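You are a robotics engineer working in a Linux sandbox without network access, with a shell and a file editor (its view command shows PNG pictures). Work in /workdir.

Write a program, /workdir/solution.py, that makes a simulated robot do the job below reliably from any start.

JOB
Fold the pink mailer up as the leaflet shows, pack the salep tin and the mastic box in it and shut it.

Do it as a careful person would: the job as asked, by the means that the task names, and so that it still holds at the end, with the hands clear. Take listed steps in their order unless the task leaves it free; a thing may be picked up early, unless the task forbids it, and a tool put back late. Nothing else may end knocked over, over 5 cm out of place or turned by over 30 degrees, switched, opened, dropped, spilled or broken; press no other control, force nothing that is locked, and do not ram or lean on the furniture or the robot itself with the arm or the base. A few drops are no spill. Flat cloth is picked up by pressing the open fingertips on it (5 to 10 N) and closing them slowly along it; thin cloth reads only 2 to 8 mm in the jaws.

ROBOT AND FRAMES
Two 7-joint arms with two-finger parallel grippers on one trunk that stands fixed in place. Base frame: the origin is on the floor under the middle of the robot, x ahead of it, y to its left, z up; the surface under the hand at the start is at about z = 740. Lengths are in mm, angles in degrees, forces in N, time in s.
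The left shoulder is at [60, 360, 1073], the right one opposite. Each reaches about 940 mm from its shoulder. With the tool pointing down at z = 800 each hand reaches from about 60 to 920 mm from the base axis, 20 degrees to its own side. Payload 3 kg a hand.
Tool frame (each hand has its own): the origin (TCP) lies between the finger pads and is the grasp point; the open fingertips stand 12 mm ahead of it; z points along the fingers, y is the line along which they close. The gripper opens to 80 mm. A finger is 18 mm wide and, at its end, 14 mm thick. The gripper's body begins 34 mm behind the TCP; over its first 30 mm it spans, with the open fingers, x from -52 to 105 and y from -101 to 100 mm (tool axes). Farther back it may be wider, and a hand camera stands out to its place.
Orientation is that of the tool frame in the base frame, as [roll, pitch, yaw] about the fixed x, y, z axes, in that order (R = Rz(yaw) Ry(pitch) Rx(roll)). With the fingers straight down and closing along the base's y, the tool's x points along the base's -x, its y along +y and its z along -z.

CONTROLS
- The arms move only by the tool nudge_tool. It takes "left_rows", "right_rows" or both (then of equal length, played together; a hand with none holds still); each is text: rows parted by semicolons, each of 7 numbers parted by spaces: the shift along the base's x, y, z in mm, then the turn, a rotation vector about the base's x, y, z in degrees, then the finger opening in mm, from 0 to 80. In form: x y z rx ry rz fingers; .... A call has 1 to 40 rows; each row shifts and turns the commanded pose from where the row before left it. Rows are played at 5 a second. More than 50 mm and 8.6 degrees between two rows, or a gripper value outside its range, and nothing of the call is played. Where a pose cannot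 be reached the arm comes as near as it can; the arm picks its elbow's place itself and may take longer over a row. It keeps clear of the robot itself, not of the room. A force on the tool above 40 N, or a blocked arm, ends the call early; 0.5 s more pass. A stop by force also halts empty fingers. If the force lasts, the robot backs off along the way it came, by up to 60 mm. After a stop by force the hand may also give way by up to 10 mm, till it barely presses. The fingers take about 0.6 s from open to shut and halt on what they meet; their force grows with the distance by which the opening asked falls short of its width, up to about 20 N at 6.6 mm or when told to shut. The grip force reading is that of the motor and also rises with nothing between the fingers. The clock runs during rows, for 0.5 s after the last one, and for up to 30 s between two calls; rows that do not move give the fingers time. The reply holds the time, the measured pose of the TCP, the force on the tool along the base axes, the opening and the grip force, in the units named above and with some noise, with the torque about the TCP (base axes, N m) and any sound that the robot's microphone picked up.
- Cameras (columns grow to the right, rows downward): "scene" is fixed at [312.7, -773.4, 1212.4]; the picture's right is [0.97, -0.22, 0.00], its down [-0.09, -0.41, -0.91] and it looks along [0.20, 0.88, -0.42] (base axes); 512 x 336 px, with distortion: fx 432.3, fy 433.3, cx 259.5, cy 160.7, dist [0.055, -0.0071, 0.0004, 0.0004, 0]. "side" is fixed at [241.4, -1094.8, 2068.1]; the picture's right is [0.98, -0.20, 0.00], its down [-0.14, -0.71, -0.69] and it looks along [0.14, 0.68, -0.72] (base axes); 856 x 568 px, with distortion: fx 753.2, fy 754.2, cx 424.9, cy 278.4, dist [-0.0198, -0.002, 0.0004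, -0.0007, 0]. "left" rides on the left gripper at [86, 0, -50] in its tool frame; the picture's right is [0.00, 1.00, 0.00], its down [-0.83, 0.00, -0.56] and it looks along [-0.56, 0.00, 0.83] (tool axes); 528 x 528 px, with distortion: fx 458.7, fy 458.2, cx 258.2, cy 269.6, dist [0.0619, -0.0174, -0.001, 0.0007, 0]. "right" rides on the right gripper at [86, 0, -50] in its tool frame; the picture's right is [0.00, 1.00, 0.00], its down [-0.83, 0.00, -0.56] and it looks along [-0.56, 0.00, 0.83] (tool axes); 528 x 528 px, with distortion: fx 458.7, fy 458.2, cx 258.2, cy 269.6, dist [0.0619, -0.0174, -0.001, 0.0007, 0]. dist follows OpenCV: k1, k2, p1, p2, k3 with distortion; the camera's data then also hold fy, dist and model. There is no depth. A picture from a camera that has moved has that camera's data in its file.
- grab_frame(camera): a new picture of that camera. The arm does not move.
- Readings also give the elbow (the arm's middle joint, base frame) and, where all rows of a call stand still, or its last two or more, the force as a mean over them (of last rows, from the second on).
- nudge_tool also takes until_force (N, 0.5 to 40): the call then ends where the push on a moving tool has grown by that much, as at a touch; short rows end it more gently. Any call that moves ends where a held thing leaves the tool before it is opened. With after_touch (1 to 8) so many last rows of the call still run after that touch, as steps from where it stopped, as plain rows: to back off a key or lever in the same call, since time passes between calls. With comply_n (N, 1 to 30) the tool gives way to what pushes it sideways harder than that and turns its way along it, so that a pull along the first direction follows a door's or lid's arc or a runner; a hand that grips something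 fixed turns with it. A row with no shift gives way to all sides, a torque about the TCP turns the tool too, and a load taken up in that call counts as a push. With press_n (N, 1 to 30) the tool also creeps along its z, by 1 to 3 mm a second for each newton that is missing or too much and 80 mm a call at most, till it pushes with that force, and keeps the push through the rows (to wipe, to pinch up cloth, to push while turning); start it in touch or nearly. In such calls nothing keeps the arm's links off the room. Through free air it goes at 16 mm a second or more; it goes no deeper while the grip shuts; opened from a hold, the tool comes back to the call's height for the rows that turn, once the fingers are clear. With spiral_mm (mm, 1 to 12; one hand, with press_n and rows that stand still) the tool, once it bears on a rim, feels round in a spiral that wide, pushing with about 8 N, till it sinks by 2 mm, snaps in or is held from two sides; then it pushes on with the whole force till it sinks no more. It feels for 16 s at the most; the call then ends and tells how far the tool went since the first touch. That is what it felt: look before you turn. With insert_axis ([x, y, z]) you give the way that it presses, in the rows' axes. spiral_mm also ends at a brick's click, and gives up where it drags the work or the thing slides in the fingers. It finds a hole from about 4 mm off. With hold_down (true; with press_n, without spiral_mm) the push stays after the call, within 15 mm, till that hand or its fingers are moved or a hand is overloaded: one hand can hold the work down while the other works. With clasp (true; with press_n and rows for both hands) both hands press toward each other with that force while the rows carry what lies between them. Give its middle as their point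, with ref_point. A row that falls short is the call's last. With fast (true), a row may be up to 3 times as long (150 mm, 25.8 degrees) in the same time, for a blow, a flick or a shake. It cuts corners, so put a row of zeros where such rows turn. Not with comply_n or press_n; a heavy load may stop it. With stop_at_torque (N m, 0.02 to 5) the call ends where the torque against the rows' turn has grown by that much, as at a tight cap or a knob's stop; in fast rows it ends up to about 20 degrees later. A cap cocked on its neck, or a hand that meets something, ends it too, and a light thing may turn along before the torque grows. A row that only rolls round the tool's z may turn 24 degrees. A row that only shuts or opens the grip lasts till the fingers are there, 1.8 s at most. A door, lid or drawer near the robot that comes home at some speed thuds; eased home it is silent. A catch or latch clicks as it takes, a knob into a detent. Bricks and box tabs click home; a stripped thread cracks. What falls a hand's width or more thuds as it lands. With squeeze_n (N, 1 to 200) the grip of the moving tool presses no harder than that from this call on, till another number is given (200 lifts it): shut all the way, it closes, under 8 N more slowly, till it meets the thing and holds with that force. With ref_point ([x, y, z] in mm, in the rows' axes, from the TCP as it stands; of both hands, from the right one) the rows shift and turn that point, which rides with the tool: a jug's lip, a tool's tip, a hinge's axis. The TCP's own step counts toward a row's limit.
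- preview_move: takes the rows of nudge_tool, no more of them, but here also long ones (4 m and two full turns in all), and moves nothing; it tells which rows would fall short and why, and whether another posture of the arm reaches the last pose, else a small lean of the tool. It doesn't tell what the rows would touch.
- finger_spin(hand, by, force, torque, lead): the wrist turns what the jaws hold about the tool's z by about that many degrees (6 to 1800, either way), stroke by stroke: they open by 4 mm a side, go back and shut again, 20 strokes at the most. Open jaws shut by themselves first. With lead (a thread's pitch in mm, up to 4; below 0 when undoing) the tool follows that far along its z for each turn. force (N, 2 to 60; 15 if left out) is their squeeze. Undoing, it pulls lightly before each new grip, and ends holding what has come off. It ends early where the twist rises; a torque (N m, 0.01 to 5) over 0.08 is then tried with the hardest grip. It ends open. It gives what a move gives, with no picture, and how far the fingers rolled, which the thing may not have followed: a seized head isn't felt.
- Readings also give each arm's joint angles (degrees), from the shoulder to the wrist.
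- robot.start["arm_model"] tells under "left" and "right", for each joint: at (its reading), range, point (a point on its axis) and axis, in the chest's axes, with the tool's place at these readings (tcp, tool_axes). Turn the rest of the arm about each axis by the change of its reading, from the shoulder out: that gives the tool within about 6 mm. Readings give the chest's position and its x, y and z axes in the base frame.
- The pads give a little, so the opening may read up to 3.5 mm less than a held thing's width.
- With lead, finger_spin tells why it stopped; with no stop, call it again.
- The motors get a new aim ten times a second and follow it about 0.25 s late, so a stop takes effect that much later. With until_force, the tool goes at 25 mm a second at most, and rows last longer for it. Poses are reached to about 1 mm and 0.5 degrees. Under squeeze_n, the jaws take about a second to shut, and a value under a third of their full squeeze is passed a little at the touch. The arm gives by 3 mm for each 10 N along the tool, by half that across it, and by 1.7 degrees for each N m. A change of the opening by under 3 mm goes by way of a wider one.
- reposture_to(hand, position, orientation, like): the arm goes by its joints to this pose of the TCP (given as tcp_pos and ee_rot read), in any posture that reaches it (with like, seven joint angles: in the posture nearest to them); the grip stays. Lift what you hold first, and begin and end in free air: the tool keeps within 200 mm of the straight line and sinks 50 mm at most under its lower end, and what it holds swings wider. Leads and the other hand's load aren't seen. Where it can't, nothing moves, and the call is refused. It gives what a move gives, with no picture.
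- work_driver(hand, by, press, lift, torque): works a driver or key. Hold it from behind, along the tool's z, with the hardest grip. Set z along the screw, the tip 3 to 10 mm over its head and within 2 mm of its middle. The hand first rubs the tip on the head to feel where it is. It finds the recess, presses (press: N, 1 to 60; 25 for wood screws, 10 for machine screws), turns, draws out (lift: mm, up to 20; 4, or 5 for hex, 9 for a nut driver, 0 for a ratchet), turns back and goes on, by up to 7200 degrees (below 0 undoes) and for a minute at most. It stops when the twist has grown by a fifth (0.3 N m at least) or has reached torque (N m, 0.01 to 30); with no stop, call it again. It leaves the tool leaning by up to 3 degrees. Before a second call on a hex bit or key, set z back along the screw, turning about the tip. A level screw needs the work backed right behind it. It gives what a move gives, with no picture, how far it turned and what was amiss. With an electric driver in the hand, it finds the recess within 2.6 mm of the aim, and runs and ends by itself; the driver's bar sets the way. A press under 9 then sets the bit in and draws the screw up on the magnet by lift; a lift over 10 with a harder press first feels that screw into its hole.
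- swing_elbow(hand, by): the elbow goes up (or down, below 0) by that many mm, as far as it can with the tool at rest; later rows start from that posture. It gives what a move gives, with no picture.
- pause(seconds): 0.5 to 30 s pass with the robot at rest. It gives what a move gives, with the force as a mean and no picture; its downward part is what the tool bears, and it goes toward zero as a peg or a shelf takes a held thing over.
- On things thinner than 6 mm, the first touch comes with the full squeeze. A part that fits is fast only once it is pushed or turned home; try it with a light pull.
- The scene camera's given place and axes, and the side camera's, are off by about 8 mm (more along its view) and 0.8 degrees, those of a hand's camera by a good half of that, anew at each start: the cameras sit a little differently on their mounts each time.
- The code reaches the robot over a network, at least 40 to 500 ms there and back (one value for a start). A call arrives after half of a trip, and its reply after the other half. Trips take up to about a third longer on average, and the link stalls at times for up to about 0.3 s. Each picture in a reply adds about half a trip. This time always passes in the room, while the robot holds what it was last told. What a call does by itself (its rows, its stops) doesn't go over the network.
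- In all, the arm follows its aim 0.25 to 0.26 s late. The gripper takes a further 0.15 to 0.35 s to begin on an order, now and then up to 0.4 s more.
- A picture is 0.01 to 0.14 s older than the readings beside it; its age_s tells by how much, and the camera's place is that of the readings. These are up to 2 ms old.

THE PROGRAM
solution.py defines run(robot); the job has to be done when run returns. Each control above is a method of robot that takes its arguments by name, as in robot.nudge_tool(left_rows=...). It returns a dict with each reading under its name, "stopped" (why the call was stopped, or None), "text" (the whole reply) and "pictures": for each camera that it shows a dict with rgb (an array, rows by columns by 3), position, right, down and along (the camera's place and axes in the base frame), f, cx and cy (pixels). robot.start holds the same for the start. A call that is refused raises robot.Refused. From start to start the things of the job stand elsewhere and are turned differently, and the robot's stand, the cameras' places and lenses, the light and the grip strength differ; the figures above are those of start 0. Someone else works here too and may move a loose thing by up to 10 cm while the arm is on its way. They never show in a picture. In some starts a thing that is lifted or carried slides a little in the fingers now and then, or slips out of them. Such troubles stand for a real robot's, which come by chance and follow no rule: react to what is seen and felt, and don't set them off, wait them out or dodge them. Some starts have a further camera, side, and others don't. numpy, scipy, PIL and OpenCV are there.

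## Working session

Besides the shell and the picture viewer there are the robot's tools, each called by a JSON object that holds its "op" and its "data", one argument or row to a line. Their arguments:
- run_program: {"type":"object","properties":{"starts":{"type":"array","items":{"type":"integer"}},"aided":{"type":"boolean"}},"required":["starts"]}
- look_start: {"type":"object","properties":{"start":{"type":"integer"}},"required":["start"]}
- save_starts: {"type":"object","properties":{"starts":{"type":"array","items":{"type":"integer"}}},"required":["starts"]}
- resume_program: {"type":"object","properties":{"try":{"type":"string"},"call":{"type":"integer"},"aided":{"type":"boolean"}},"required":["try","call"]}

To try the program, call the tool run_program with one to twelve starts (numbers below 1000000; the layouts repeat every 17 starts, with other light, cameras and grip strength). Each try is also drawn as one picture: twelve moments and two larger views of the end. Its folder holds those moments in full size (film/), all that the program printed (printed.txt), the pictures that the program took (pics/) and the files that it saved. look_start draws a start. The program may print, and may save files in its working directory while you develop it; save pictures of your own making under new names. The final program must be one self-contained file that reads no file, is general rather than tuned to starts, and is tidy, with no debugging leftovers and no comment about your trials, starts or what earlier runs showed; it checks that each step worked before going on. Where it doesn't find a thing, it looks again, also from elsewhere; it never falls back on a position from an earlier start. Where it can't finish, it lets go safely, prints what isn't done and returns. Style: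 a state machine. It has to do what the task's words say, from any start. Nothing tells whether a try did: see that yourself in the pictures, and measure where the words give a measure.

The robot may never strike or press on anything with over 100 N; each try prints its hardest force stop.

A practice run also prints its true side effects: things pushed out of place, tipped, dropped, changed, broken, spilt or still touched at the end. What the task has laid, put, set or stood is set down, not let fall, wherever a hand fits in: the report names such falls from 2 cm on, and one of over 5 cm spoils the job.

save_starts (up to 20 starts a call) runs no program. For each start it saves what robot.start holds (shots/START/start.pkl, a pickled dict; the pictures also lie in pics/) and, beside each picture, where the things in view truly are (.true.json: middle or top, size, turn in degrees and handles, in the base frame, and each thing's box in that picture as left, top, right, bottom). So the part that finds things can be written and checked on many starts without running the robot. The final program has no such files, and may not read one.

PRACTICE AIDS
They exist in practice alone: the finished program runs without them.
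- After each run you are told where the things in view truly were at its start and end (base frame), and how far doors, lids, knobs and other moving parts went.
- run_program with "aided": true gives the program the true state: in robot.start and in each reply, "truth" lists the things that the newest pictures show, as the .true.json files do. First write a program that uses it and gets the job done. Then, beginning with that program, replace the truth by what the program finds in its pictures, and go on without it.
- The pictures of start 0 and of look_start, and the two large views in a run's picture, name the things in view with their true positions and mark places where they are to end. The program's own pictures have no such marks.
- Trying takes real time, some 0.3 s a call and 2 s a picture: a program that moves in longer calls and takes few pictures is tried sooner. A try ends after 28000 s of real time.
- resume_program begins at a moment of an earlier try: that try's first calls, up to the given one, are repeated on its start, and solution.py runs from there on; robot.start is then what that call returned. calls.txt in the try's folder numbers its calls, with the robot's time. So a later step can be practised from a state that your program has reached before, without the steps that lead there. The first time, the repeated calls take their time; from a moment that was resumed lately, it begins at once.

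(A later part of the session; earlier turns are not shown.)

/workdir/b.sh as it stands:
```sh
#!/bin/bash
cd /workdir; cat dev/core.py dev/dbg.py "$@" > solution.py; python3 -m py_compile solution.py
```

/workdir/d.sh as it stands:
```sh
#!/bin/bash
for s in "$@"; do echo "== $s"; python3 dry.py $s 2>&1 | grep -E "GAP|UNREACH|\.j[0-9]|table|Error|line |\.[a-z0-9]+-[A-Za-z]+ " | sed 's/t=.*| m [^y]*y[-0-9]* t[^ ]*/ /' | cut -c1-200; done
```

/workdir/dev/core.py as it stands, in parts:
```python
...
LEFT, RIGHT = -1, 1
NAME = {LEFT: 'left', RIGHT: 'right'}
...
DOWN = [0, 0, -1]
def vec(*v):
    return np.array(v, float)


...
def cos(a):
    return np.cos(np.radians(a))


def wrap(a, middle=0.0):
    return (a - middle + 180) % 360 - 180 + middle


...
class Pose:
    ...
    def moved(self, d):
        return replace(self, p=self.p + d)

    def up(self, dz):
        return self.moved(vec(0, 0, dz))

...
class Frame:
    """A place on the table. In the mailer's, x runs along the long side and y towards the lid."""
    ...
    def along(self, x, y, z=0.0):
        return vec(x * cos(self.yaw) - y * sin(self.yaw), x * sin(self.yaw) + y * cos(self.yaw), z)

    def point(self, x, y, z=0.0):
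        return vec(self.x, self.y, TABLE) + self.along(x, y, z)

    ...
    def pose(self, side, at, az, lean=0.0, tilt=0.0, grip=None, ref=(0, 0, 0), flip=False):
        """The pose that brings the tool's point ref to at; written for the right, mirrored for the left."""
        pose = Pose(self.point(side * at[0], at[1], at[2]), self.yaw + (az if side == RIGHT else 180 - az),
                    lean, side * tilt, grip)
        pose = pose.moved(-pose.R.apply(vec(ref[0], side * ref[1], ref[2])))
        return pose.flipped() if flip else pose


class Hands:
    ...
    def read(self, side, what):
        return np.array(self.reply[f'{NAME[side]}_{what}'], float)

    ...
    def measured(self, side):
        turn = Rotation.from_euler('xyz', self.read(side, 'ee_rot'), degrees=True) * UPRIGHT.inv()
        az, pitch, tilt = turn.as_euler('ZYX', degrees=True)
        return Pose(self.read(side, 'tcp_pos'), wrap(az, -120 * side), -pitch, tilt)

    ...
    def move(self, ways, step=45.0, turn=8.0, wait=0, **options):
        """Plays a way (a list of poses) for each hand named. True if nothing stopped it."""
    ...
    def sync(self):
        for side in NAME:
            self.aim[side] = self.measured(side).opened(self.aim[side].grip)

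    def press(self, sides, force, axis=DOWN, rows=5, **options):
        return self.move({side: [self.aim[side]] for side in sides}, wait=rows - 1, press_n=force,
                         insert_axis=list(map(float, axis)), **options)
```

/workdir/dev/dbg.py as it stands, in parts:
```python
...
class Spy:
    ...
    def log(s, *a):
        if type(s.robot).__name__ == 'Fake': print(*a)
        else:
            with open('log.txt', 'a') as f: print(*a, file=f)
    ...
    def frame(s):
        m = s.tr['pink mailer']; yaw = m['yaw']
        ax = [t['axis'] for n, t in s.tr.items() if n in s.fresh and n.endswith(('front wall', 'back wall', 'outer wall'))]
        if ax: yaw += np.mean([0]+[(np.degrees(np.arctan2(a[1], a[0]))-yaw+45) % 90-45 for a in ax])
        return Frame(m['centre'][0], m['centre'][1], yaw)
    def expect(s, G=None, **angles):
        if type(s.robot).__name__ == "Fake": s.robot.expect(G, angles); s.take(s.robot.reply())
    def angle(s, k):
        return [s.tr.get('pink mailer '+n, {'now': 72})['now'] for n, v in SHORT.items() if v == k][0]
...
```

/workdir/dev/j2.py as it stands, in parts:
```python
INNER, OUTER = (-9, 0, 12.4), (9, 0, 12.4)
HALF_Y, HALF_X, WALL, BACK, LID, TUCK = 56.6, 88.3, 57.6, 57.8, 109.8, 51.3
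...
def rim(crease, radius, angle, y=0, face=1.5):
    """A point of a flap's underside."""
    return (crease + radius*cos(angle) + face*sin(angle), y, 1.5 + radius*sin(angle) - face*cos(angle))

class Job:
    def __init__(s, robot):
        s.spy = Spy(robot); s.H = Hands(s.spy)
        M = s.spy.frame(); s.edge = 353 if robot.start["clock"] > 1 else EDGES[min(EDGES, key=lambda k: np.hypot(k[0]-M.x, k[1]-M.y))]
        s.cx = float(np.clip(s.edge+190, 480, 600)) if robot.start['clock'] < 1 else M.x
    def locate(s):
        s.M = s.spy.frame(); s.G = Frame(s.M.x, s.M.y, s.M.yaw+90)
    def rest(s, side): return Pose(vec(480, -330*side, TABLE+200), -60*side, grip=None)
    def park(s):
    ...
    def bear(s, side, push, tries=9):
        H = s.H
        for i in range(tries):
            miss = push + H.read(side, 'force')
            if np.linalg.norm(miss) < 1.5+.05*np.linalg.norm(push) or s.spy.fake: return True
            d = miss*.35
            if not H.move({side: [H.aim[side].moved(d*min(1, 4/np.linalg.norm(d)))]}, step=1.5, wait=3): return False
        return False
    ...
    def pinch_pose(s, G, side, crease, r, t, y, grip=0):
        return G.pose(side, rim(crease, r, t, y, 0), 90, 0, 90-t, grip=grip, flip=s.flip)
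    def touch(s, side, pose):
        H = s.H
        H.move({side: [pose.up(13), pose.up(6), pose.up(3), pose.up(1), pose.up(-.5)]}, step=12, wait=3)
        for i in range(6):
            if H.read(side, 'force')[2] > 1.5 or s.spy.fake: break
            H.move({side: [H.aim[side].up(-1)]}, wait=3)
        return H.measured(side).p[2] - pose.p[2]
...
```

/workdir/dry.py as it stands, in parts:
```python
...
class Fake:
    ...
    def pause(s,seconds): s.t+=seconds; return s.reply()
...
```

```bash
cd /workdir; grep -c "" runs/02[1-4]*/printed.txt; cat dev/s3.py | cut -c1-180 | head -66; for r in 022_start5 024_start16; do echo == $r; head -22 runs/$r/printed.txt | cut -c1-210; done
```

```text
runs/021_start2/printed.txt:23
runs/022_start5/printed.txt:18
runs/023_start5/printed.txt:23
runs/024_start12/printed.txt:41
runs/024_start16/printed.txt:41
INNER = (-9, 0, 12.4)
def ramp(G, side, crease, th, r, lean=30, grip=30, y=0):
    """finger pose for a flap at th: the upper front edge r from the crease, or its face at the flap's edge"""
    return G.pose(side, (crease+r*cos(th)+1.5*sin(th), y, 1.5+r*sin(th)-1.5*cos(th)), 0, -lean, grip=grip, ref=INNER)

def run(robot):
    spy = Spy(robot); H = Hands(spy)
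    k = int(round(robot.start['pictures']['scene']['f']*10)) % 3
    force, rows = ((20, 8), (14, 8), (25, 12))[k]; spy.log('variant', force, rows)
    def frame():
        F = spy.frame(); return Frame(F.x, F.y, F.yaw+90)
    G = frame()
    edge = {LEFT: 114.2, RIGHT: 275.5}; rad = {LEFT: 57.6, RIGHT: 51.3}
    at = lambda z: {s: [G.pose(s, (edge[s]+6, 0, z), 0, 1, grip=30, ref=INNER)] for s in NAME}
    H.move(at(110)); H.sync()
    H.move(at(25), wait=1); H.move(at(3), step=6)
    H.press(NAME, 2, rows=6)
    H.move({s: [H.aim[s]] for s in NAME}, wait=7, press_n=force, clasp=True)
    H.move({s: [H.aim[s].moved(G.along(s*(rad[s]*(cos(t)-1)+1.5*sin(t)), 0, rad[s]*sin(t)+1.5*(1-cos(t)))) for t in np.linspace(0, 60, rows+1)[1:]] for s in NAME}, press_n=force, c
    H.move({s: [H.aim[s].moved(G.along(s*40, 0, 0))] for s in NAME}, step=12)
    H.sync(); spy.expect(F=27, T=27)
    if spy.angle('F') < 15: return
    G = frame()
    hold = lambda z: G.pose(RIGHT, (45, 0, z), 0, -25, grip=70, ref=(9, 0, 12.4))
    low = lambda x, z: G.pose(LEFT, (x, 0, z), 0, -30, grip=30, ref=INNER)
    H.move({RIGHT: [H.aim[RIGHT].up(40), hold(80), hold(25)], LEFT: [low(125, 60), low(122, 30)]}, wait=1)
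    H.move({RIGHT: [hold(6)], LEFT: [low(118, 13)]}, step=6)
    H.press([RIGHT], 15, hold_down=True)
    P = lambda t: ramp(G, LEFT, 56.6, t, np.interp(t, (60, 165), (47, 40)))
    H.move({LEFT: [low(104, 16), low(97, 24), low(89, 33), P(60)]}, step=6)
    H.move({LEFT: [H.aim[LEFT]]}, wait=5)
    H.move({LEFT: [P(70), P(80), P(90)]})
    H.move({LEFT: [H.aim[LEFT]]}, wait=5)
    H.move({LEFT: [P(75), P(60), low(100, 30)]}, step=10)
    H.move({LEFT: [P(60), P(75), P(90)]}, step=10)
    H.move({LEFT: [H.aim[LEFT]]}, wait=39)
    H.move({LEFT: [H.aim[LEFT]]}, wait=39)
    H.move({LEFT: [P(75), P(60), low(100, 30)]}, step=10)
    H.move({LEFT: [P(t) for t in range(60, 121, 10)]})
    H.move({LEFT: [H.aim[LEFT]]}, wait=5)
    H.move({RIGHT: [H.aim[RIGHT].moved(G.along(10, 0, 20)), H.aim[RIGHT].moved(G.along(120, 0, 60))]})
    H.move({LEFT: [P(t) for t in range(130, 151, 10)]})
    H.move({LEFT: [H.aim[LEFT]]}, wait=5)
    down = lambda z: G.pose(LEFT, (14, 0, z), 0, -12, grip=30, ref=(9, 0, 12.4))
    H.move({LEFT: [down(14)]}, step=5)
    H.move({LEFT: [down(8)]}, step=3)
    H.move({LEFT: [down(4)]}, step=2)
    H.move({LEFT: [H.aim[LEFT]]}, wait=5)
    H.move({LEFT: [P(t) for t in range(150, 89, -15)]+[P(90).moved(G.along(-15, 0, 30))]}, step=12)
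    spy.expect(F=90)
    F = spy.frame(); G = frame()
    hold = lambda z: G.pose(RIGHT, (66, 30, z), 0, -25, grip=70, ref=(9, 0, 12.4))
    pin = lambda t, z, g: Pose(F.point(85+35*cos(t), -56.6+35*sin(t), z), F.yaw+t, grip=g)
    H.move({LEFT: [H.aim[LEFT].up(60), pin(0, 110, 50), pin(0, 45, 50)]}, step=25)
    H.move({RIGHT: [hold(120).moved(G.along(60, 0, 0)), hold(25)]}, wait=1); H.move({RIGHT: [hold(6)]}, step=6); H.press([RIGHT], 15, hold_down=True)
    H.move({LEFT: [pin(0, 45, 0)]}, wait=4)
    for t in (-15, -30, -50, -70):
        H.move({LEFT: [pin(t+8, 45, 0), pin(t, 45, 0)]}, wait=3)
        spy.log(H.read(LEFT, 'wrist_torque'))
    H.move({LEFT: [pin(-70, 45, 70)]}, wait=3); H.move({LEFT: [pin(-70, 110, 70)]})
    back = lambda t: G.pose(LEFT, (56.6+48*cos(t)-1.5*sin(t), 0, 1.5+48*sin(t)+1.5*cos(t)), 0, -10, grip=30, ref=(9, 0, 12.4))
    H.move({LEFT: [back(100).up(50), back(100)]}, step=25)
    for t in (60, 30, 5):
        H.move({LEFT: [back(a) for a in np.linspace(90, t, 8)]}, wait=3)
        H.move({LEFT: [back(a) for a in np.linspace(t, 100, 6)]}, step=15)
== 022_start5
Traceback (most recent call last):
  File "solution.py", line 229, in run
    slide_flat(H, F, [Frame(EDGE+215, 0, -90), Frame(EDGE+92, 0, -90)])
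    ~~~~~~~~~~^^^^^^^^^^^^^^^^^^^^^^^^^^^^^^^^^^^^^^^^^^^^^^^^^^^^^^^^^
  File "solution.py", line 185, in slide_flat
    H.move({s: [spots(F, 7, 150)[s]] for s in NAME})
    ~~~~~~^^^^^^^^^^^^^^^^^^^^^^^^^^^^^^^^^^^^^^^^^^
  File "solution.py", line 125, in move
    self.reply = self.robot.nudge_tool(**text, **options)
                 ~~~~~~~~~~~~~~~~~~~~~^^^^^^^^^^^^^^^^^^^
  File "solution.py", line 174, in call
    print('#%d %s:%d%s t=%.0f %s | %s %s' % (s.n, fr.function, fr.f_lineno, s.tag, r.get('clock', 0), ' '.join(out), s.ang(), ' / '.join(snd))); s.tag = ''
                                                               ^^^^^^^^^^^
AttributeError: 'FrameInfo' object has no attribute 'f_lineno'. Did you mean: 'lineno'?
== 024_start16
#1 both:186 t=3 L[-140.7 183.8 121.7] f[1.1 0.4 0.3] g0 R[142.9 184.8 124.2] f[-0.2 -0.9 0.1] g0 |  | m [585, 81, 741] y-91 t0 
#2 both:186 t=5 L[-142.3 181.9 35.4] f[0.3 0.4 -0.5] g0 R[138.5 182.0 36.3] f[0.2 -0.1 0.0] g0 |  | m [585, 81, 741] y-91 t0 
#3 both:186 t=7 L[-142.3 182.1 17.1] f[0.1 -0.2 0.0] g0 R[140.3 180.7 15.5] f[-0.1 -0.4 -0.3] g0 |  | m [585, 81, 741] y-91 t0 
#4 clasp_up:194 t=9 L[-142.3 182.1 13.3] f[0.1 0.4 0.2] g0 R[140.3 180.6 12.4] f[0.2 -0.5 1.7] g0 |  | m [585, 81, 741] y-91 t0 
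#5 clasp_up:195 t=10 L[-142.3 182.1 13.4] f[0.1 0.6 0.2] g0 R[140.3 180.6 12.4] f[1.0 -0.9 3.6] g0 |  | m [585, 81, 741] y-91 t0 
#6 clasp_up:197 clasp 15 t=12 L[-133.9 181.9 12.8] f[-14.8 -0.2 1.8] g0 R[134.7 181.0 12.5] f[15.5 -2.1 4.7] g0 |  | m [586, 82, 741] y-91 t0 
#7 clasp_up:198 t=14 L[-123.4 180.1 44.3] f[0.2 -0.1 -0.5] g0 R[122.3 181.8 42.5] f[-0.2 0.3 0.7] g0 | lw=12 rw=10 | m [585, 83, 742] y-92 t0 
#8 clasp_up:199 t=16 L[-159.3 180.1 44.5] f[-0.1 -0.4 0.0] g0 R[157.9 182.5 43.3] f[-0.0 1.2 -0.6] g0 | lw=12 rw=10 | m [585, 83, 742] y-92 t0 
#9 both:186 t=18 L[-145.1 182.9 14.4] f[-0.4 0.1 -0.1] g0 R[145.4 180.3 14.8] f[-0.2 -0.2 0.0] g0 | lw=12 rw=10 | m [585, 83, 742] y-92 t0 
#10 both:186 t=20 L[-108.6 184.6 45.0] f[-3.6 1.4 3.9] g0 R[115.0 182.9 45.3] f[9.9 0.1 9.4] g0 | lw=65 rw=55 | m [586, 83, 742] y-91 t0 
#11 both:186 to 70 t=22 L[-91.9 185.4 44.6] f[-1.6 3.4 8.0] g0 R[100.3 182.1 42.9] f[1.3 -1.9 5.2] g0 | lw=85 rw=74 | m [585, 85, 742] y-90 t0 
#12 both:186 t=24 L[-134.4 184.6 40.6] f[0.1 -0.5 -0.2] g0 R[138.2 183.3 40.3] f[-0.4 0.6 0.2] g0 | lw=42 rw=36 | m [584, 82, 742] y-90 t0 
#13 both:186 to 90 t=26 L[-48.5 187.1 41.3] f[-1.1 0.1 0.3] g0 R[126.2 183.7 39.5] f[1.7 -0.4 1.0] g0 | rbe=1 lw=146 rw=33 | m [580, 116, 741] y-89 t0 
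#14 both:186 t=28 L[-98.4 189.0 39.8] f[-0.5 0.0 0.4] g0 R[176.2 181.7 40.0] f[0.3 -0.1 2.1] g0 | rbe=1 lw=79 rw=32 | m [580, 116, 741] y-89 t0 
#15 both:186 to 110 t=31 L[-50.5 191.8 40.0] f[-1.0 0.2 0.3] g0 R[126.6 195.1 40.5] f[1.8 1.2 1.7] g0 | rbe=1 lw=145 rw=32 | m [569, 146, 742] y-90 t0 right hand out of reach, approached as far as the arm can: 
#16 both:186 t=33 L[-111.0 189.5 39.9] f[-0.5 0.6 -0.1] g0 R[187.2 195.1 38.6] f[0.2 -0.1 -0.3] g0 | rbe=1 lw=79 rw=31 | m [569, 146, 742] y-90 t0 
#17 both:186 to 130 t=36 L[-89.7 180.2 39.0] f[-0.1 0.6 0.0] g0 R[84.8 197.7 40.3] f[0.8 -0.7 -0.7] g0 | rbe=1 lw=89 rw=31 | m [564, 136, 741] y-94 t0 right hand out of reach, approached as far as the arm can: 
#18 both:186 t=38 L[-163.6 173.6 40.6] f[0.7 -0.0 0.9] g0 R[154.4 203.3 40.0] f[-1.0 -0.6 0.0] g0 | rbe=1 lw=79 rw=30 | m [564, 135, 742] y-95 t0 
#19 both:186 to 130 t=47 L[-97.7 174.4 41.0] f[0.7 0.8 -0.1] g0 R[75.8 200.9 39.7] f[0.8 -0.0 0.2] g0 | rbe=1 lw=81 rw=30 | m [560, 122, 742] y-101 t0 
#20 both:186 t=50 L[-97.7 174.4 41.0] f[-0.4 -0.8 -0.1] g0 R[75.8 200.9 39.6] f[0.3 -0.3 0.3] g0 | rbe=1 lw=81 rw=30 | m [560, 122, 742] y-101 t0 
#21 both:186 t=52 L[-170.5 166.8 41.8] f[0.4 0.7 -0.2] g0 R[147.4 209.5 38.4] f[0.8 0.1 -0.2] g0 | rbe=1 lw=79 rw=28 | m [560, 122, 742] y-101 t0 
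#22 overfold:214 t=58 L[-170.2 166.7 41.6] f[-0.0 0.0 0.1] g0 R[147.3 209.8 38.5] f[-0.3 0.5 0.0] g0 | rbe=1 lw=79 rw=28 | m [560, 122, 742] y-101 t0 
```

```bash
cd /workdir; cat runs/023_start5/printed.txt | cut -c1-250 | head -23; grep -n -A22 "def slide_flat" runs/023_start5/solution.py | cut -c1-170
```

```text
#1 slide_flat:187 t=4 L[-153.8 -78.4 149.8] f[0.6 -0.3 0.3] g0 R[153.4 79.0 149.6] f[-0.5 0.8 -0.4] g0 |  | m [547, -9, 741] y-127 t0 
#2 slide_flat:188 t=5 L[-152.4 -79.6 39.5] f[-0.4 -0.3 -0.2] g0 R[153.1 77.5 40.9] f[0.4 -0.2 0.4] g0 |  | m [547, -9, 741] y-127 t0 
#3 slide_flat:189 t=7 L[-153.2 -79.5 18.4] f[-0.9 -0.1 -0.2] g0 R[153.2 78.4 17.6] f[0.7 0.4 -0.5] g0 |  | m [547, -9, 741] y-127 t0 
#4 slide_flat:190 t=8 L[-152.5 -79.5 12.3] f[0.0 0.3 0.4] g0 R[153.9 78.4 12.5] f[0.3 -0.8 -0.8] g0 |  | m [547, -9, 741] y-127 t0 
#5 slide_flat:198 t=9 L[-151.3 -80.6 12.4] f[-1.0 0.3 0.2] g0 R[150.6 77.0 12.5] f[0.2 -1.5 -0.1] g0 |  | m [548, -10, 742] y-127 t0 stopped in row 3 (left hand): the force on the tool passed its limit at 40 N (the readings are from after the stop); 
#6 slide_flat:199 t=12 L[-145.1 -109.5 89.7] f[-0.7 0.6 -0.3] g0 R[146.0 70.4 89.3] f[0.1 -1.1 -0.3] g0 |  | m [465, -2, 741] y-95 t0 
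#7 front_wall:209 t=16 R[58.4 -138.9 24.4] f[0.4 0.3 -1.0] g0 |  | m [465, -2, 741] y-95 t0 
#8 front_wall:210 t=20 L[-39.8 21.5 39.8] f[-1.1 0.6 -0.7] g70 |  | m [465, -2, 741] y-95 t0 
#9 front_wall:211 t=21 L[-39.3 21.7 22.0] f[-0.5 -0.4 0.6] g70 R[58.6 -127.4 -5.3] f[0.4 0.0 -0.4] g0 |  | m [465, -2, 741] y-95 t0 
#10 front_wall:212 t=23 L[-39.1 22.6 16.6] f[-5.1 -5.7 21.1] g70 |  | m [465, -2, 741] y-95 t0 
#11 front_wall:213 t=24 R[58.4 -126.8 -4.7] f[-1.9 -4.1 -0.1] g0 |  | m [466, -2, 741] y-95 t0 
#12 front_wall:216 t=26 R[55.6 -125.3 22.7] f[2.2 -4.6 -2.2] g0 | F=14 | m [470, -4, 742] y-94 t0 
#13 front_wall:220 t=27 R[53.3 -132.3 26.7] f[0.2 -0.3 0.2] g0 | F=8 | m [480, -2, 741] y-91 t0 stopped in row 2 (left hand): the force on the tool passed its limit at 40 N (the readings are from after the stop); the commanded pose is now the measure
#14 front_wall:221 t=28 R[51.8 -121.4 41.4] f[0.7 -0.3 -0.5] g0 | F=8 | m [480, -2, 741] y-91 t0 
#15 front_wall:225 to 105 t=30 R[54.5 -79.9 49.1] f[-1.2 0.4 -0.5] g0 | F=8 | m [480, -2, 741] y-91 t0 
#16 front_wall:226 t=32 R[52.5 -116.4 44.8] f[-0.6 0.2 0.1] g0 | F=8 | m [480, -2, 741] y-91 t0 
#17 front_wall:225 to 120 t=34 R[54.6 -67.5 45.2] f[-0.2 0.2 0.1] g0 | F=8 | m [480, -2, 741] y-92 t0 
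#18 front_wall:226 t=35 R[53.6 -106.3 50.1] f[0.1 0.4 -0.5] g0 | F=8 | m [480, -2, 741] y-92 t0 
#19 front_wall:225 to 120 t=43 R[56.9 -69.0 44.1] f[-0.0 0.8 0.2] g0 | F=8 | m [480, -2, 741] y-92 t0 
#20 front_wall:226 t=44 R[53.5 -107.1 49.6] f[-0.3 -0.0 -0.1] g0 | F=8 | m [480, -2, 741] y-92 t0 
#21 front_wall:225 to 130 t=46 R[56.4 -61.9 40.1] f[-0.7 -0.5 0.9] g0 | F=8 | m [480, -2, 741] y-92 t0 
#22 front_wall:226 t=48 R[53.8 -98.6 51.7] f[-0.1 -0.7 -0.1] g0 | F=8 | m [480, -2, 741] y-92 t0 
#23 front_wall:227 t=53 R[53.9 -98.4 51.7] f[0.9 -0.7 0.7] g0 | F=8 | m [480, -2, 741] y-92 t0 
180:def slide_flat(H, F, goals):
181-    out = RIGHT if sin(F.yaw) < 0 or abs(wrap(F.yaw+90)) < 135 else LEFT
182-    turn = wrap(goals[0].yaw - F.yaw)
183-    corner = 1 if turn < 0 else -1
184-    def spots(G, slack, z):
185-        return {s: G.pose(s, (146+slack, -s*corner*(71.5+slack), z), 0, grip=0) for s in NAME}
186-    high = max(H.aim[s].p[2] for s in NAME)-TABLE
187-    H.move({s: [spots(F, 7, 150)[s]] for s in NAME})
188-    H.move({s: [spots(F, 7, 40)[s]] for s in NAME}, wait=1)
189-    H.move({s: [spots(F, 7, 18)[s]] for s in NAME}, step=6)
190-    H.press(NAME, 2.5, rows=6)
191-    z = np.mean([H.aim[s].p[2] for s in NAME])-TABLE
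192-    way = [spots(F, k, z) for k in (4, 1.5)]
193-    for G in goals:
194-        turn = wrap(G.yaw-F.yaw)
195-        n = int(np.ceil((np.hypot(G.x-F.x, G.y-F.y)+abs(turn)*2.9)/8))
196-        way += [spots(Frame(F.x+(G.x-F.x)*u, F.y+(G.y-F.y)*u, F.yaw+turn*u), 1.5, z) for u in np.arange(1, n+1)/n]
197-        F = G
198-    H.move({s: [w[s] for w in way] for s in NAME}, press_n=2.5, insert_axis=DOWN)
199-    H.move({s: [spots(F, 5, 25)[s], spots(F, 5, 90)[s]] for s in NAME})
200-
201-def behind(th, r):
202-    """the point under a wall at angle th, r from its crease: (outwards, up)"""
```

```bash
cd /workdir; cat > dev/j4.py <<'E'
class Job4(Job3):
    def engage(s, side, P, radius, force, inward):
        H = s.H
        H.move({side: [H.aim[side].moved(inward*4.5)]}, step=2, wait=3)
        s.bear(side, inward*force + vec(0, 0, -.5), 7)
        if -H.read(side, 'force') @ inward < force*.6 and not s.spy.fake: raise SystemExit
        error = (H.measured(side).p - P(0, radius).p) @ inward; load = (H.aim[side].p - H.measured(side).p) @ inward
        s.spy.log('error %.1f load %.1f' % (error, load))
        return error, load
    def lift2(s, G, side, crease, radius, back, end=80, force=8):
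        H = s.H; inward = G.along(-side, 0, 0)
        P = lambda t, r: G.pose(side, rim(crease, r, t), 0, np.interp(t, (10, 40), (1, -24)), grip=30, ref=INNER)
        hold = G.pose(-side, (back-crease, 0, 0), 0, -27, grip=70, ref=OUTER); at = P(0, radius+5)
        H.move({side: [at.up(130)], -side: [hold.up(130)]}); H.sync()
        H.move({side: [at.up(25)], -side: [hold.up(25)]}, wait=1)
        s.touch(side, at); s.hold(-side, hold, 18, -3.5*inward)
        error, load = s.engage(side, P, radius, force, inward)
        e = inward*(min(error, 0) + max(error-1, 0))
        for a, b in ((0, 15), (15, 30), (30, 45), (45, end)):
            H.move({side: [P(t, radius-np.interp(t, (30, 55), (load, 10))).moved(e) for t in np.linspace(a, b, 6)[1:]], -side: [H.aim[-side]]}, wait=1)
        H.move({side: [P(t, radius-10) for t in np.linspace(end, 45, 4)[1:]]+[P(45, radius-10).moved(-25*inward)]}, step=15)
        H.move({-side: [hold.up(4), hold.up(30)]}, step=15)
    def over(s, G, side, crease, radius, back, start, end, dwell):
        H = s.H; inward = G.along(-side, 0, 0)
        P = lambda t, r, lean=-25: G.pose(side, rim(crease, r, t), 0, lean, grip=30, ref=INNER)
        hold = G.pose(-side, (back-crease, 0, 0), 0, -25, grip=70, ref=OUTER); a = P(start, radius-8).moved(-20*inward)
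        H.move({side: [a], -side: [hold.up(25)]}, wait=1); s.hold(-side, hold, 16, -2*inward)
        H.move({side: [P(t, radius-10) for t in np.linspace(start, end, 20)]}, step=8, wait=2); s.spy.pause(seconds=dwell)
        H.move({side: [P(t, radius-10, -20) for t in np.linspace(end, 70, 5)[1:]]+[P(70, radius-10, -20).moved(vec(0, 0, 50)-20*inward)]}, step=18)
        H.move({-side: [hold.up(4), hold.up(30), hold.up(100)]})
    def front(s):
        H = s.H; s.locate(); M = s.M; bearing = np.degrees(np.arctan2(M.y, M.x))
        w = LEFT if cos(M.yaw-bearing) < 0 else RIGHT
        s.lift2(Frame(M.x, M.y, M.yaw-90*w), w, HALF_Y, WALL, 52); s.spy.expect(F=40)
        if s.spy.angle('F') < 25: raise SystemExit
        s.locate(); M = s.M
        s.over(Frame(M.x, M.y, M.yaw-90*w), w, HALF_Y, WALL, 125, 28, 148, 30); s.spy.expect(F=84)
        H.move({-w: [H.aim[-w].up(60), s.rest(-w)]})
        s.locate(); M = s.M
        goal = Frame(s.cx, 50, 180); turn = wrap(goal.yaw - M.yaw, -60); s.flip = False
        pin = lambda k, g=0: s.pinch_pose(Frame(M.x+(goal.x-M.x)*min(1, 2*k), M.y+(goal.y-M.y)*k, M.yaw-90*w+turn*k), w, HALF_Y, 54, 86, 30, g)
        H.move({w: [pin(0, 40).up(45), pin(0, 40)]}, step=30); H.move({w: [pin(0)]}, wait=3)
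        H.move({w: [pin(k).up(5) for k in np.linspace(0, 1, 16)]+[pin(1)]}, step=25, wait=1)
        s.spy.expect(goal)
        H.move({w: [pin(1, 40)]}, wait=2)
        H.move({w: [pin(1, 40).up(90), s.rest(w)]})
E
cat > dev/x6.py <<'E'
def run(robot):
    J = Job4(robot)
    try: J.park(); J.front()
    except SystemExit: pass
E
./b.sh dev/j2.py dev/j3.py dev/j4.py dev/x6.py; time (for s in 0 1 2 3 4 5 6 7 8 9 10 11 12 13 14 15 16; do (./d.sh $s > /tmp/d$s.txt &) ; done; sleep 45); nproc; for s in 0 1 2 3 4 5 6 7 8 9 10 11 12 13 14 15 16; do cat /tmp/d$s.txt | grep -v "cam-table 1[0-9]" | cut -c1-130; done
```

```text
2
== 0
== 1
== 2
== 3
== 4
== 5
== 6
== 7
== 8
== 9
== 10
== 11
== 12
== 13
== 14
== 15
== 16
real	0m45.437s
user	0m0.035s
sys	0m0.005s
```

```bash
cd /workdir; while pgrep -f dry.py >/dev/null; do sleep 3; done; for s in 0 1 2 3 4 5 6 7 8 9 10 11 12 13 14 15 16; do cat /tmp/d$s.txt | grep -v -E "cam-table 1[0-9]@[0-9]*$" | sed -E 's/:[0-9]+ +/ /; s/@[0-9]+//g' | awk '{k=$0; sub(/^#[0-9]+ /,"",k); if(k!=p) printf "%s | ", $0; p=k} END{print ""}' | cut -c1-420; done
```

```text
== 0 | #7 lift2 UNREACH l 4 0; l.j4=174 | #9 touch l.j4=171 | #11 engage l.j4=169 | #12 lift2 l.j4=172 | #13 lift2 l.j4=174; UNREACH l 14 1 | #14 lift2 UNREACH l 17 6; l.j4=174 | #15 lift2 UNREACH l 16 5; l.j4=174 | #16 lift2 UNREACH l 21 6; l.j6=-33 | #18 over UNREACH l 31 11; l.j4=174 | #20 over UNREACH l 33 10; l.j4=174 | #22 over l.j4=174; UNREACH l 30 3 | #25 front l.j5=-164 | #27 front l.j6=-33; UNREACH l 34 9 
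== 1 | 
== 2 | 
== 3 | 
== 4 | 
== 5 | 
== 6 | #8 lift2 GAP -22 l.hub/r.hub | 
== 7 | 
== 8 | #11 engage GAP -18 l.hub/r.hub | #12 lift2 GAP -18 r.hub/l.hub | 
== 9 | #14 lift2 r.j6=-30 | #15 lift2 r.j6=-29 | #16 lift2 r.j6=-33 | #18 over UNREACH r 18 4; r.j6=-33 | #20 over UNREACH r 14 3; r.j6=-33 | 
== 10 | 
== 11 | 
== 12 | #7 lift2 GAP -17 l.hub/r.l7 | #8 lift2 GAP 1 r.l7/l.fore | #9 touch GAP 10 r.l7/l.fore | #10 hold GAP 7 r.l7/l.fore | #11 engage GAP 3 r.l7/l.fore | #12 lift2 GAP 1 r.l7/l.fore | #14 lift2 r.j6=-28 | #16 lift2 r.j6=-30 | #18 over r.j6=-33 | #25 front r.j7=-208 | #27 front r.j6=-33; UNREACH r 157 40 | #28 front UNREACH r 156 40; r.j6=-33 | #29 front UNREACH r 374 122; r.j6=-33 | 
== 13 | #7 lift2 UNREACH r 43 4 | #8 lift2 UNREACH r 26 1; r.j4=8 | #10 hold GAP -85 r.hub/l.l7; UNREACH r 184 32; r.j2=99 | #11 engage GAP -80 r.hub/l.l7 | #12 lift2 GAP -63 l.l7/r.l6; UNREACH r 408 67; r.j2=99 | #13 lift2 UNREACH r 190 37; GAP -60 r.hub/l.l7; r.j4=7 | #14 lift2 GAP -40 r.hub/l.l7; UNREACH r 269 18 | #15 lift2 GAP -22 r.hub/l.l7; UNREACH r 171 35 | #16 lift2 l.j6=-31 | #17 lift2 UNREACH r 97 15 | #1
== 14 | 
== 15 | 
== 16 | #13 lift2 GAP -15 l.l7/r.fore | #14 lift2 GAP -13 l.l7/r.fore | #15 touch GAP -2 l.l7/r.fore | #16 hold GAP -6 l.l7/r.fore | #17 engage GAP -10 l.l7/r.fore | #18 lift2 GAP -12 l.l7/r.fore | #19 lift2 GAP 5 l.l7/r.fore | #20 lift2 UNREACH l 0 2; l.j7=119 | #21 lift2 l.j7=118 | #22 lift2 UNREACH l 0 5; l.j7=119 | #24 over UNREACH l 0 9; l.j7=119; UNREACH r 14 0 | #25 hold UNREACH r 30 1 | #26 over UNREACH l 0 8
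```

```bash
cd /workdir; python3 - <<'E'
s=open('dev/j4.py').read()
a=s.index("    def front(s):")
s=s[:a]+'''    def drag(s, step=2.0, force=5):
        H = s.H; s.locate(); M = s.M
        s.w = w = LEFT if cos(M.yaw) < 0 else RIGHT
        goal = Frame(s.cx, -50*w, 90-90*w); turn = wrap(goal.yaw-M.yaw)
        mid = lambda k: Frame(M.x+(goal.x-M.x)*k, M.y+(goal.y-M.y)*k, M.yaw+turn*k)
        spot = max(((x, y) for x in (-112, 112) for y in (-62, 62)), key=lambda p: min(F.along(*p)[1] for F in (M, goal)))
        def at(k, side):
            F = mid(k); d = -side*F.along(*spot)
            return Pose(F.point(0, 0, 15.4)+d, np.degrees(np.arctan2(d[1], d[0])), grip=0)
        H.move({h: [at(0, h).up(120)] for h in NAME}); H.sync()
        H.move({h: [at(0, h).up(15), at(0, h).up(6), at(0, h).up(2)] for h in NAME}, step=25, wait=2)
        H.press(NAME, force, rows=6)
        length = max(sum(np.linalg.norm(at(k+.1, h).p-at(k, h).p) for k in np.arange(0, 1, .1)) for h in NAME)
        n = int(length/step)+1; ks = np.linspace(0, 1, n+1)[1:]
        for i in range(0, n, 40):
            if not H.move({h: [replace(at(k, h), p=vec(*at(k, h).p[:2], H.aim[h].p[2])) for k in ks[i:i+40]] for h in NAME}, press_n=force, insert_axis=DOWN): break
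        s.spy.expect(goal)
        H.move({h: [H.aim[h].up(4), H.aim[h].up(25), H.aim[h].up(110)] for h in NAME}); H.sync()
    def front(s):
        H = s.H; s.locate(); M = s.M; w = s.w
        s.lift2(Frame(M.x, M.y, M.yaw-90*w), w, HALF_Y, WALL, 52); s.spy.expect(F=40)
        if s.spy.angle('F') < 25: raise SystemExit
        s.locate(); M = s.M
        s.over(Frame(M.x, M.y, M.yaw-90*w), w, HALF_Y, WALL, 125, 28, 148, 30); s.spy.expect(F=84)
'''
open('dev/j4.py','w').write(s)
s=open('dev/j2.py').read()
s=s.replace("s.cx = float(np.clip(s.edge+190, 480, 600)) if robot.start['clock'] < 1 else M.x","s.cx = float(np.clip(M.x, 480, 600))")
open('dev/j2.py','w').write(s)
E
cat > dev/x6.py <<'E'
def run(robot):
    J = Job4(robot); y = J.spy.frame().y
    try: J.park(); J.drag(2 if y < -100 else 3 if y > 200 else 4); J.front()
    except SystemExit: pass
E
./b.sh dev/j2.py dev/j3.py dev/j4.py dev/x6.py
cat > dd.sh <<'E'
#!/bin/bash
# dd.sh STARTS: compact dry run
export OMP_NUM_THREADS=1 OPENBLAS_NUM_THREADS=1
printf "%s\n" "$@" | xargs -P2 -I{} sh -c './d.sh {} > /tmp/d{}.txt'
for s in "$@"; do cat /tmp/d$s.txt | grep -v -E " [lr].cam-table 1[0-9]@[0-9]*$" | sed -E 's/:[0-9]+ +/ /; s/@[0-9]+//g' | awk '{k=$0; sub(/^#[0-9]+ /,"",k); if(k!=p) printf "%s | ", $0; p=k} END{print ""}' | cut -c1-${W:-420}; done
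E
chmod +x dd.sh; time ./dd.sh 0 12 13 16 9 14
```

```text
== 0 | #19 lift2 GAP -37 r.hub/l.hub | #20 lift2 GAP -29 r.hub/l.hub | #21 lift2 GAP -27 l.hub/r.hub | #22 lift2 GAP -22 l.hub/r.hub | #26 over GAP -35 l.hub/r.hub | 
== 12 | #21 lift2 GAP -37 l.hub/r.hub | #22 lift2 GAP -29 l.hub/r.hub | #23 lift2 GAP -27 l.hub/r.hub | #24 lift2 GAP -22 l.hub/r.hub | #28 over GAP -35 l.hub/r.hub | 
== 13 | 
== 16 | 
== 9 | #18 lift2 GAP -29 l.hub/r.hub | #19 lift2 GAP -22 l.hub/r.hub | #21 lift2 GAP -16 r.hub/l.hub | #25 over GAP -30 l.hub/r.hub | #27 over GAP -29 l.hub/r.hub | 
== 14 | 
real	1m2.625s
user	1m57.009s
sys	0m0.903s
```

```bash
cd /workdir; sed -i 's/np.clip(M.x, 480, 600)/np.clip(M.x, 530, 600)/' dev/j2.py; ./b.sh dev/j2.py dev/j3.py dev/j4.py dev/x6.py
```

```text
(no output)
```

{"op": "run_program", "data": {
  "starts": [12,13,9],
  "aided": true
}}

```text
start 12: the program ran to its end; ended at 90 s after 33 calls; force stops 0; side effects: none; picture: runs/040_start12/film.png
truly, at the start (base frame, mm): pink mailer middle [462.0, -149.0, 741.0], turned -94.0 degrees; salep tin middle [428.0, 313.0, 748.0], turned -166.0 degrees; pink mailer inside top [466.0, -149.0, 743.0], turned -94.0 degrees; mastic box middle [364.0, -468.0, 748.0], turned -57.0 degrees; pink mailer right wall top middle [452.0, -298.0, 741.0], turned to 0.0 degrees (shut 90.0, open 0.0); pink mailer right inner wall middle [450.0, -330.0, 741.0], turned to 0.0 degrees (shut 90.0, open 0.0); pink mailer right outer wall middle [454.0, -266.0, 741.0], turned to -0.0 degrees (shut 90.0, open 0.0); pink mailer right front ear middle [371.0, -253.0, 741.0], turned to -0.0 degrees (shut 90.0, open 0.0); pink mailer right back ear middle [539.0, -264.0, 741.0], turned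 to 0.0 degrees (shut 90.0, open 0.0); pink mailer front wall middle [377.0, -143.0, 741.0], turned to 0.0 degrees (shut 90.0, open 0.0); pink mailer back wall middle [548.0, -154.0, 741.0], turned to -0.0 degrees (shut 90.0, open 0.0); pink mailer right lid wing middle [626.0, -258.0, 741.0], turned to 0.0 degrees (shut 90.0, open 0.0); pink mailer lid middle [631.0, -160.0, 741.0], turned to -0.0 degrees (shut 90.0, open 0.0); pink mailer left lid wing middle [639.0, -62.0, 741.0], turned to 0.0 degrees (shut 90.0, open 0.0); pink mailer left front ear middle [386.0, -33.0, 741.0], turned to -0.0 degrees (shut 90.0, open 0.0); pink mailer left back ear middle [554.0, -45.0, 741.0], turned to 0.0 degrees (shut 90.0, open 0.0)
truly, at the end (base frame, mm): pink mailer middle [529.0, 27.0, 742.0], turned -166.0 degrees; salep tin middle [529.0, 349.0, 748.0], turned 180.0 degrees; pink mailer inside top [530.0, 23.0, 743.0], turned -166.0 degrees; mastic box middle [364.0, -468.0, 748.0], turned -57.0 degrees; pink mailer front wall middle [509.0, 109.0, 742.0], turned to 0.0 degrees (shut 90.0, open 0.0); pink mailer back wall middle [549.0, -57.0, 742.0], turned to 0.0 degrees (shut 90.0, open 0.0); pink mailer right front ear middle [403.0, 83.0, 742.0], turned to 0.0 degrees (shut 90.0, open 0.0); pink mailer left outer wall middle [643.0, 54.0, 742.0], turned to 0.0 degrees (shut 90.0, open 0.0); pink mailer right outer wall middle [415.0, -1.0, 742.0], turned to 0.0 degrees (shut 90.0, open 0.0); pink mailer left front ear middle [616.0, 134.0, 742.0], turned to 0.0 degrees (shut 90.0, open 0.0); pink mailer left back ear middle [656.0, -29.0, 742.0], turned to 0.0 degrees (shut 90.0, open 0.0); pink mailer right back ear middle [442.0, -81.0, 742.0], turned to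 0.0 degrees (shut 90.0, open 0.0); pink mailer left wall top middle [675.0, 62.0, 742.0], turned to 0.3 degrees (shut 90.0, open 0.0); pink mailer right wall top middle [383.0, -9.0, 742.0], turned to 0.3 degrees (shut 90.0, open 0.0); pink mailer lid middle [569.0, -138.0, 742.0], turned to -0.0 degrees (shut 90.0, open 0.0); pink mailer left inner wall middle [706.0, 69.0, 742.0], turned to -0.0 degrees (shut 90.0, open 0.0)
truly, parts that move: pink mailer right wall top turns from 90 (shut) to 0 (open) degrees: 0 at the start, 0 to 0.3 on the way, 0.3 at the end; pink mailer right inner wall turns from 90 (shut) to 0 (open) degrees: 0 at the start, 0 to 0 on the way, -0 at the end; pink mailer right outer wall turns from 90 (shut) to 0 (open) degrees: -0 at the start, -0 to -0 on the way, 0 at the end; pink mailer right front ear turns from 90 (shut) to 0 (open) degrees: -0 at the start, -0 to -0 on the way, 0 at the end; pink mailer right back ear turns from 90 (shut) to 0 (open) degrees: 0 at the start, 0 to 0 on the way, 0 at the end; pink mailer front wall turns from 90 (shut) to 0 (open) degrees: 0 at the start, 0 to 10.5 on the way, 0 at the end; pink mailer back wall turns from 90 (shut) to 0 (open) degrees: -0 at the start, -0 to -0 on the way, 0 at the end; pink mailer right lid wing turns from 90 (shut) to 0 (open) degrees: 0 at the start, 0 to 0 on the way, 0 at the end

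start 13: the program ran to its end; ended at 84 s after 36 calls; force stops 0; side effects: none; picture: runs/040_start13/film.png
truly, at the start (base frame, mm): pink mailer middle [570.0, 213.0, 741.0], turned -97.0 degrees; salep tin middle [495.0, 503.0, 748.0], turned -112.0 degrees; pink mailer inside top [574.0, 212.0, 743.0], turned -97.0 degrees; mastic box middle [473.0, -193.0, 748.0], turned -170.0 degrees; pink mailer right inner wall middle [548.0, 33.0, 741.0], turned to 0.0 degrees (shut 90.0, open 0.0); pink mailer left front ear middle [500.0, 332.0, 741.0], turned to -0.0 degrees (shut 90.0, open 0.0); pink mailer right wall top middle [552.0, 64.0, 741.0], turned to 0.0 degrees (shut 90.0, open 0.0); pink mailer front wall middle [485.0, 223.0, 741.0], turned to 0.0 degrees (shut 90.0, open 0.0); pink mailer right outer wall middle [556.0, 96.0, 741.0], turned to -0.0 degrees (shut 90.0, open 0.0); pink mailer right front ear middle [473.0, 114.0, 741.0], turned to -0.0 degrees (shut 90.0, open 0.0); pink mailer left outer wall middle [584.0, 330.0, 741.0], turned to -0.0 degrees (shut 90.0, open 0.0); pink mailer left wall top middle [588.0, 362.0, 741.0], turned to 0.0 degrees (shut 90.0, open 0.0); pink mailer left inner wall middle [592.0, 393.0, 741.0], turned to 0.0 degrees (shut 90.0, open 0.0); pink mailer right back ear middle [640.0, 94.0, 741.0], turned to 0.0 degrees (shut 90.0, open 0.0); pink mailer left back ear middle [667.0, 312.0, 741.0], turned to 0.0 degrees (shut 90.0, open 0.0); pink mailer back wall middle [655.0, 203.0, 741.0], turned to -0.0 degrees (shut 90.0, open 0.0)
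truly, at the end (base frame, mm): pink mailer middle [577.0, 68.0, 742.0], turned -169.0 degrees; salep tin middle [495.0, 503.0, 748.0], turned -112.0 degrees; pink mailer inside top [578.0, 64.0, 743.0], turned -169.0 degrees; mastic box middle [570.0, -350.0, 748.0], turned 180.0 degrees; pink mailer front wall middle [561.0, 151.0, 742.0], turned to 0.1 degrees (shut 90.0, open 0.0); pink mailer back wall middle [594.0, -16.0, 742.0], turned to -0.0 degrees (shut 90.0, open 0.0); pink mailer right outer wall middle [462.0, 45.0, 742.0], turned to 0.0 degrees (shut 90.0, open 0.0); pink mailer left outer wall middle [693.0, 91.0, 742.0], turned to 0.0 degrees (shut 90.0, open 0.0); pink mailer left front ear middle [668.0, 172.0, 742.0], turned to 0.0 degrees (shut 90.0, open 0.0); pink mailer right front ear middle [453.0, 129.0, 742.0], turned to 0.0 degrees (shut 90.0, open 0.0); pink mailer right back ear middle [486.0, -36.0, 742.0], turned to 0.0 degrees (shut 90.0, open 0.0); pink mailer left back ear middle [702.0, 7.0, 742.0], turned to 0.0 degrees (shut 90.0, open 0.0); pink mailer right wall top middle [430.0, 38.0, 742.0], turned to 0.4 degrees (shut 90.0, open 0.0); pink mailer left wall top middle [724.0, 97.0, 742.0], turned to 0.3 degrees (shut 90.0, open 0.0); pink mailer lid middle [611.0, -98.0, 742.0], turned to -0.0 degrees (shut 90.0, open 0.0); pink mailer right inner wall middle [399.0, 32.0, 742.0], turned to -0.0 degrees (shut 90.0, open 0.0)
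truly, parts that move: pink mailer right inner wall turns from 90 (shut) to 0 (open) degrees: 0 at the start, 0 to 0 on the way, -0 at the end; pink mailer left front ear turns from 90 (shut) to 0 (open) degrees: -0 at the start, -0 to -0 on the way, 0 at the end; pink mailer right wall top turns from 90 (shut) to 0 (open) degrees: 0 at the start, 0 to 0.4 on the way, 0.4 at the end; pink mailer front wall turns from 90 (shut) to 0 (open) degrees: 0 at the start, 0 to 11.7 on the way, 0.1 at the end; pink mailer right outer wall turns from 90 (shut) to 0 (open) degrees: -0 at the start, -0 to -0 on the way, 0 at the end; pink mailer right front ear turns from 90 (shut) to 0 (open) degrees: -0 at the start, -0 to -0 on the way, 0 at the end; pink mailer left outer wall turns from 90 (shut) to 0 (open) degrees: -0 at the start, -0 to -0 on the way, 0 at the end; pink mailer left wall top turns from 90 (shut) to 0 (open) degrees: 0 at the start, 0 to 0.3 on the way, 0.3 at the end

start 9: the program ran to its end; ended at 62 s after 29 calls; force stops 0; side effects: none; picture: runs/040_start9/film.png
truly, at the start (base frame, mm): pink mailer middle [505.0, -98.0, 741.0], turned -55.0 degrees; salep tin middle [405.0, 304.0, 748.0], turned -161.0 degrees; pink mailer inside top [508.0, -96.0, 743.0], turned -55.0 degrees; mastic box middle [366.0, -429.0, 748.0], turned 97.0 degrees; pink mailer left lid wing middle [588.0, 80.0, 741.0], turned to 0.0 degrees (shut 90.0, open 0.0); pink mailer tuck flap middle [710.0, 45.0, 741.0], turned to -0.0 degrees (shut 90.0, open 0.0); pink mailer lid middle [644.0, -1.0, 741.0], turned to -0.0 degrees (shut 90.0, open 0.0); pink mailer left back ear middle [511.0, 40.0, 741.0], turned to 0.0 degrees (shut 90.0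, open 0.0); pink mailer right inner wall middle [609.0, -247.0, 741.0], turned to 0.0 degrees (shut 90.0, open 0.0); pink mailer right wall top middle [591.0, -221.0, 741.0], turned to 0.0 degrees (shut 90.0, open 0.0); pink mailer right front ear middle [499.0, -236.0, 741.0], turned to -0.0 degrees (shut 90.0, open 0.0); pink mailer right outer wall middle [572.0, -195.0, 741.0], turned to -0.0 degrees (shut 90.0, open 0.0); pink mailer back wall middle [575.0, -49.0, 741.0], turned to -0.0 degrees (shut 90.0, open 0.0); pink mailer right lid wing middle [701.0, -81.0, 741.0], turned to 0.0 degrees (shut 90.0, open 0.0); pink mailer right back ear middle [637.0, -140.0, 741.0], turned to 0.0 degrees (shut 90.0, open 0.0); pink mailer left outer wall middle [438.0, -2.0, 741.0], turned to -0.0 degrees (shut 90.0, open 0.0)
truly, at the end (base frame, mm): pink mailer middle [532.0, -59.0, 741.0], turned -8.0 degrees; salep tin middle [530.0, 351.0, 748.0], turned -180.0 degrees; pink mailer inside top [532.0, -55.0, 743.0], turned -8.0 degrees; mastic box middle [366.0, -429.0, 748.0], turned 97.0 degrees; pink mailer front wall middle [520.0, -144.0, 743.0], turned to 2.5 degrees (shut 90.0, open 0.0); pink mailer back wall middle [544.0, 25.0, 742.0], turned to 0.0 degrees (shut 90.0, open 0.0); pink mailer right outer wall middle [648.0, -76.0, 742.0], turned to 0.0 degrees (shut 90.0, open 0.0); pink mailer right front ear middle [629.0, -158.0, 743.0], turned to 0.0 degrees (shut 90.0, open 0.0); pink mailer left front ear middle [411.0, -127.0, 743.0], turned to 0.0 degrees (shut 90.0, open 0.0); pink mailer left outer wall middle [416.0, -43.0, 742.0], turned to 0.0 degrees (shut 90.0, open 0.0); pink mailer right back ear middle [652.0, 9.0, 742.0], turned to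 0.0 degrees (shut 90.0, open 0.0); pink mailer left back ear middle [435.0, 39.0, 742.0], turned to 0.0 degrees (shut 90.0, open 0.0); pink mailer right wall top middle [680.0, -80.0, 742.0], turned to 0.4 degrees (shut 90.0, open 0.0); pink mailer left wall top middle [383.0, -38.0, 742.0], turned to 0.4 degrees (shut 90.0, open 0.0); pink mailer lid middle [556.0, 108.0, 742.0], turned to -0.0 degrees (shut 90.0, open 0.0); pink mailer right inner wall middle [712.0, -85.0, 742.0], turned to -0.0 degrees (shut 90.0, open 0.0)
truly, parts that move: pink mailer left lid wing turns from 90 (shut) to 0 (open) degrees: 0 at the start, 0 to 0 on the way, 0 at the end; pink mailer tuck flap turns from 90 (shut) to 0 (open) degrees: -0 at the start, -0 to -0 on the way, -0 at the end; pink mailer lid turns from 90 (shut) to 0 (open) degrees: -0 at the start, -0 to -0 on the way, -0 at the end; pink mailer left back ear turns from 90 (shut) to 0 (open) degrees: 0 at the start, 0 to 0 on the way, 0 at the end; pink mailer right inner wall turns from 90 (shut) to 0 (open) degrees: 0 at the start, 0 to 0 on the way, -0 at the end; pink mailer right wall top turns from 90 (shut) to 0 (open) degrees: 0 at the start, 0 to 0.4 on the way, 0.4 at the end; pink mailer right front ear turns from 90 (shut) to 0 (open) degrees: -0 at the start, -0 to -0 on the way, 0 at the end; pink mailer right outer wall turns from 90 (shut) to 0 (open) degrees: -0 at the start, -0 to -0 on the way, 0 at the end
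```

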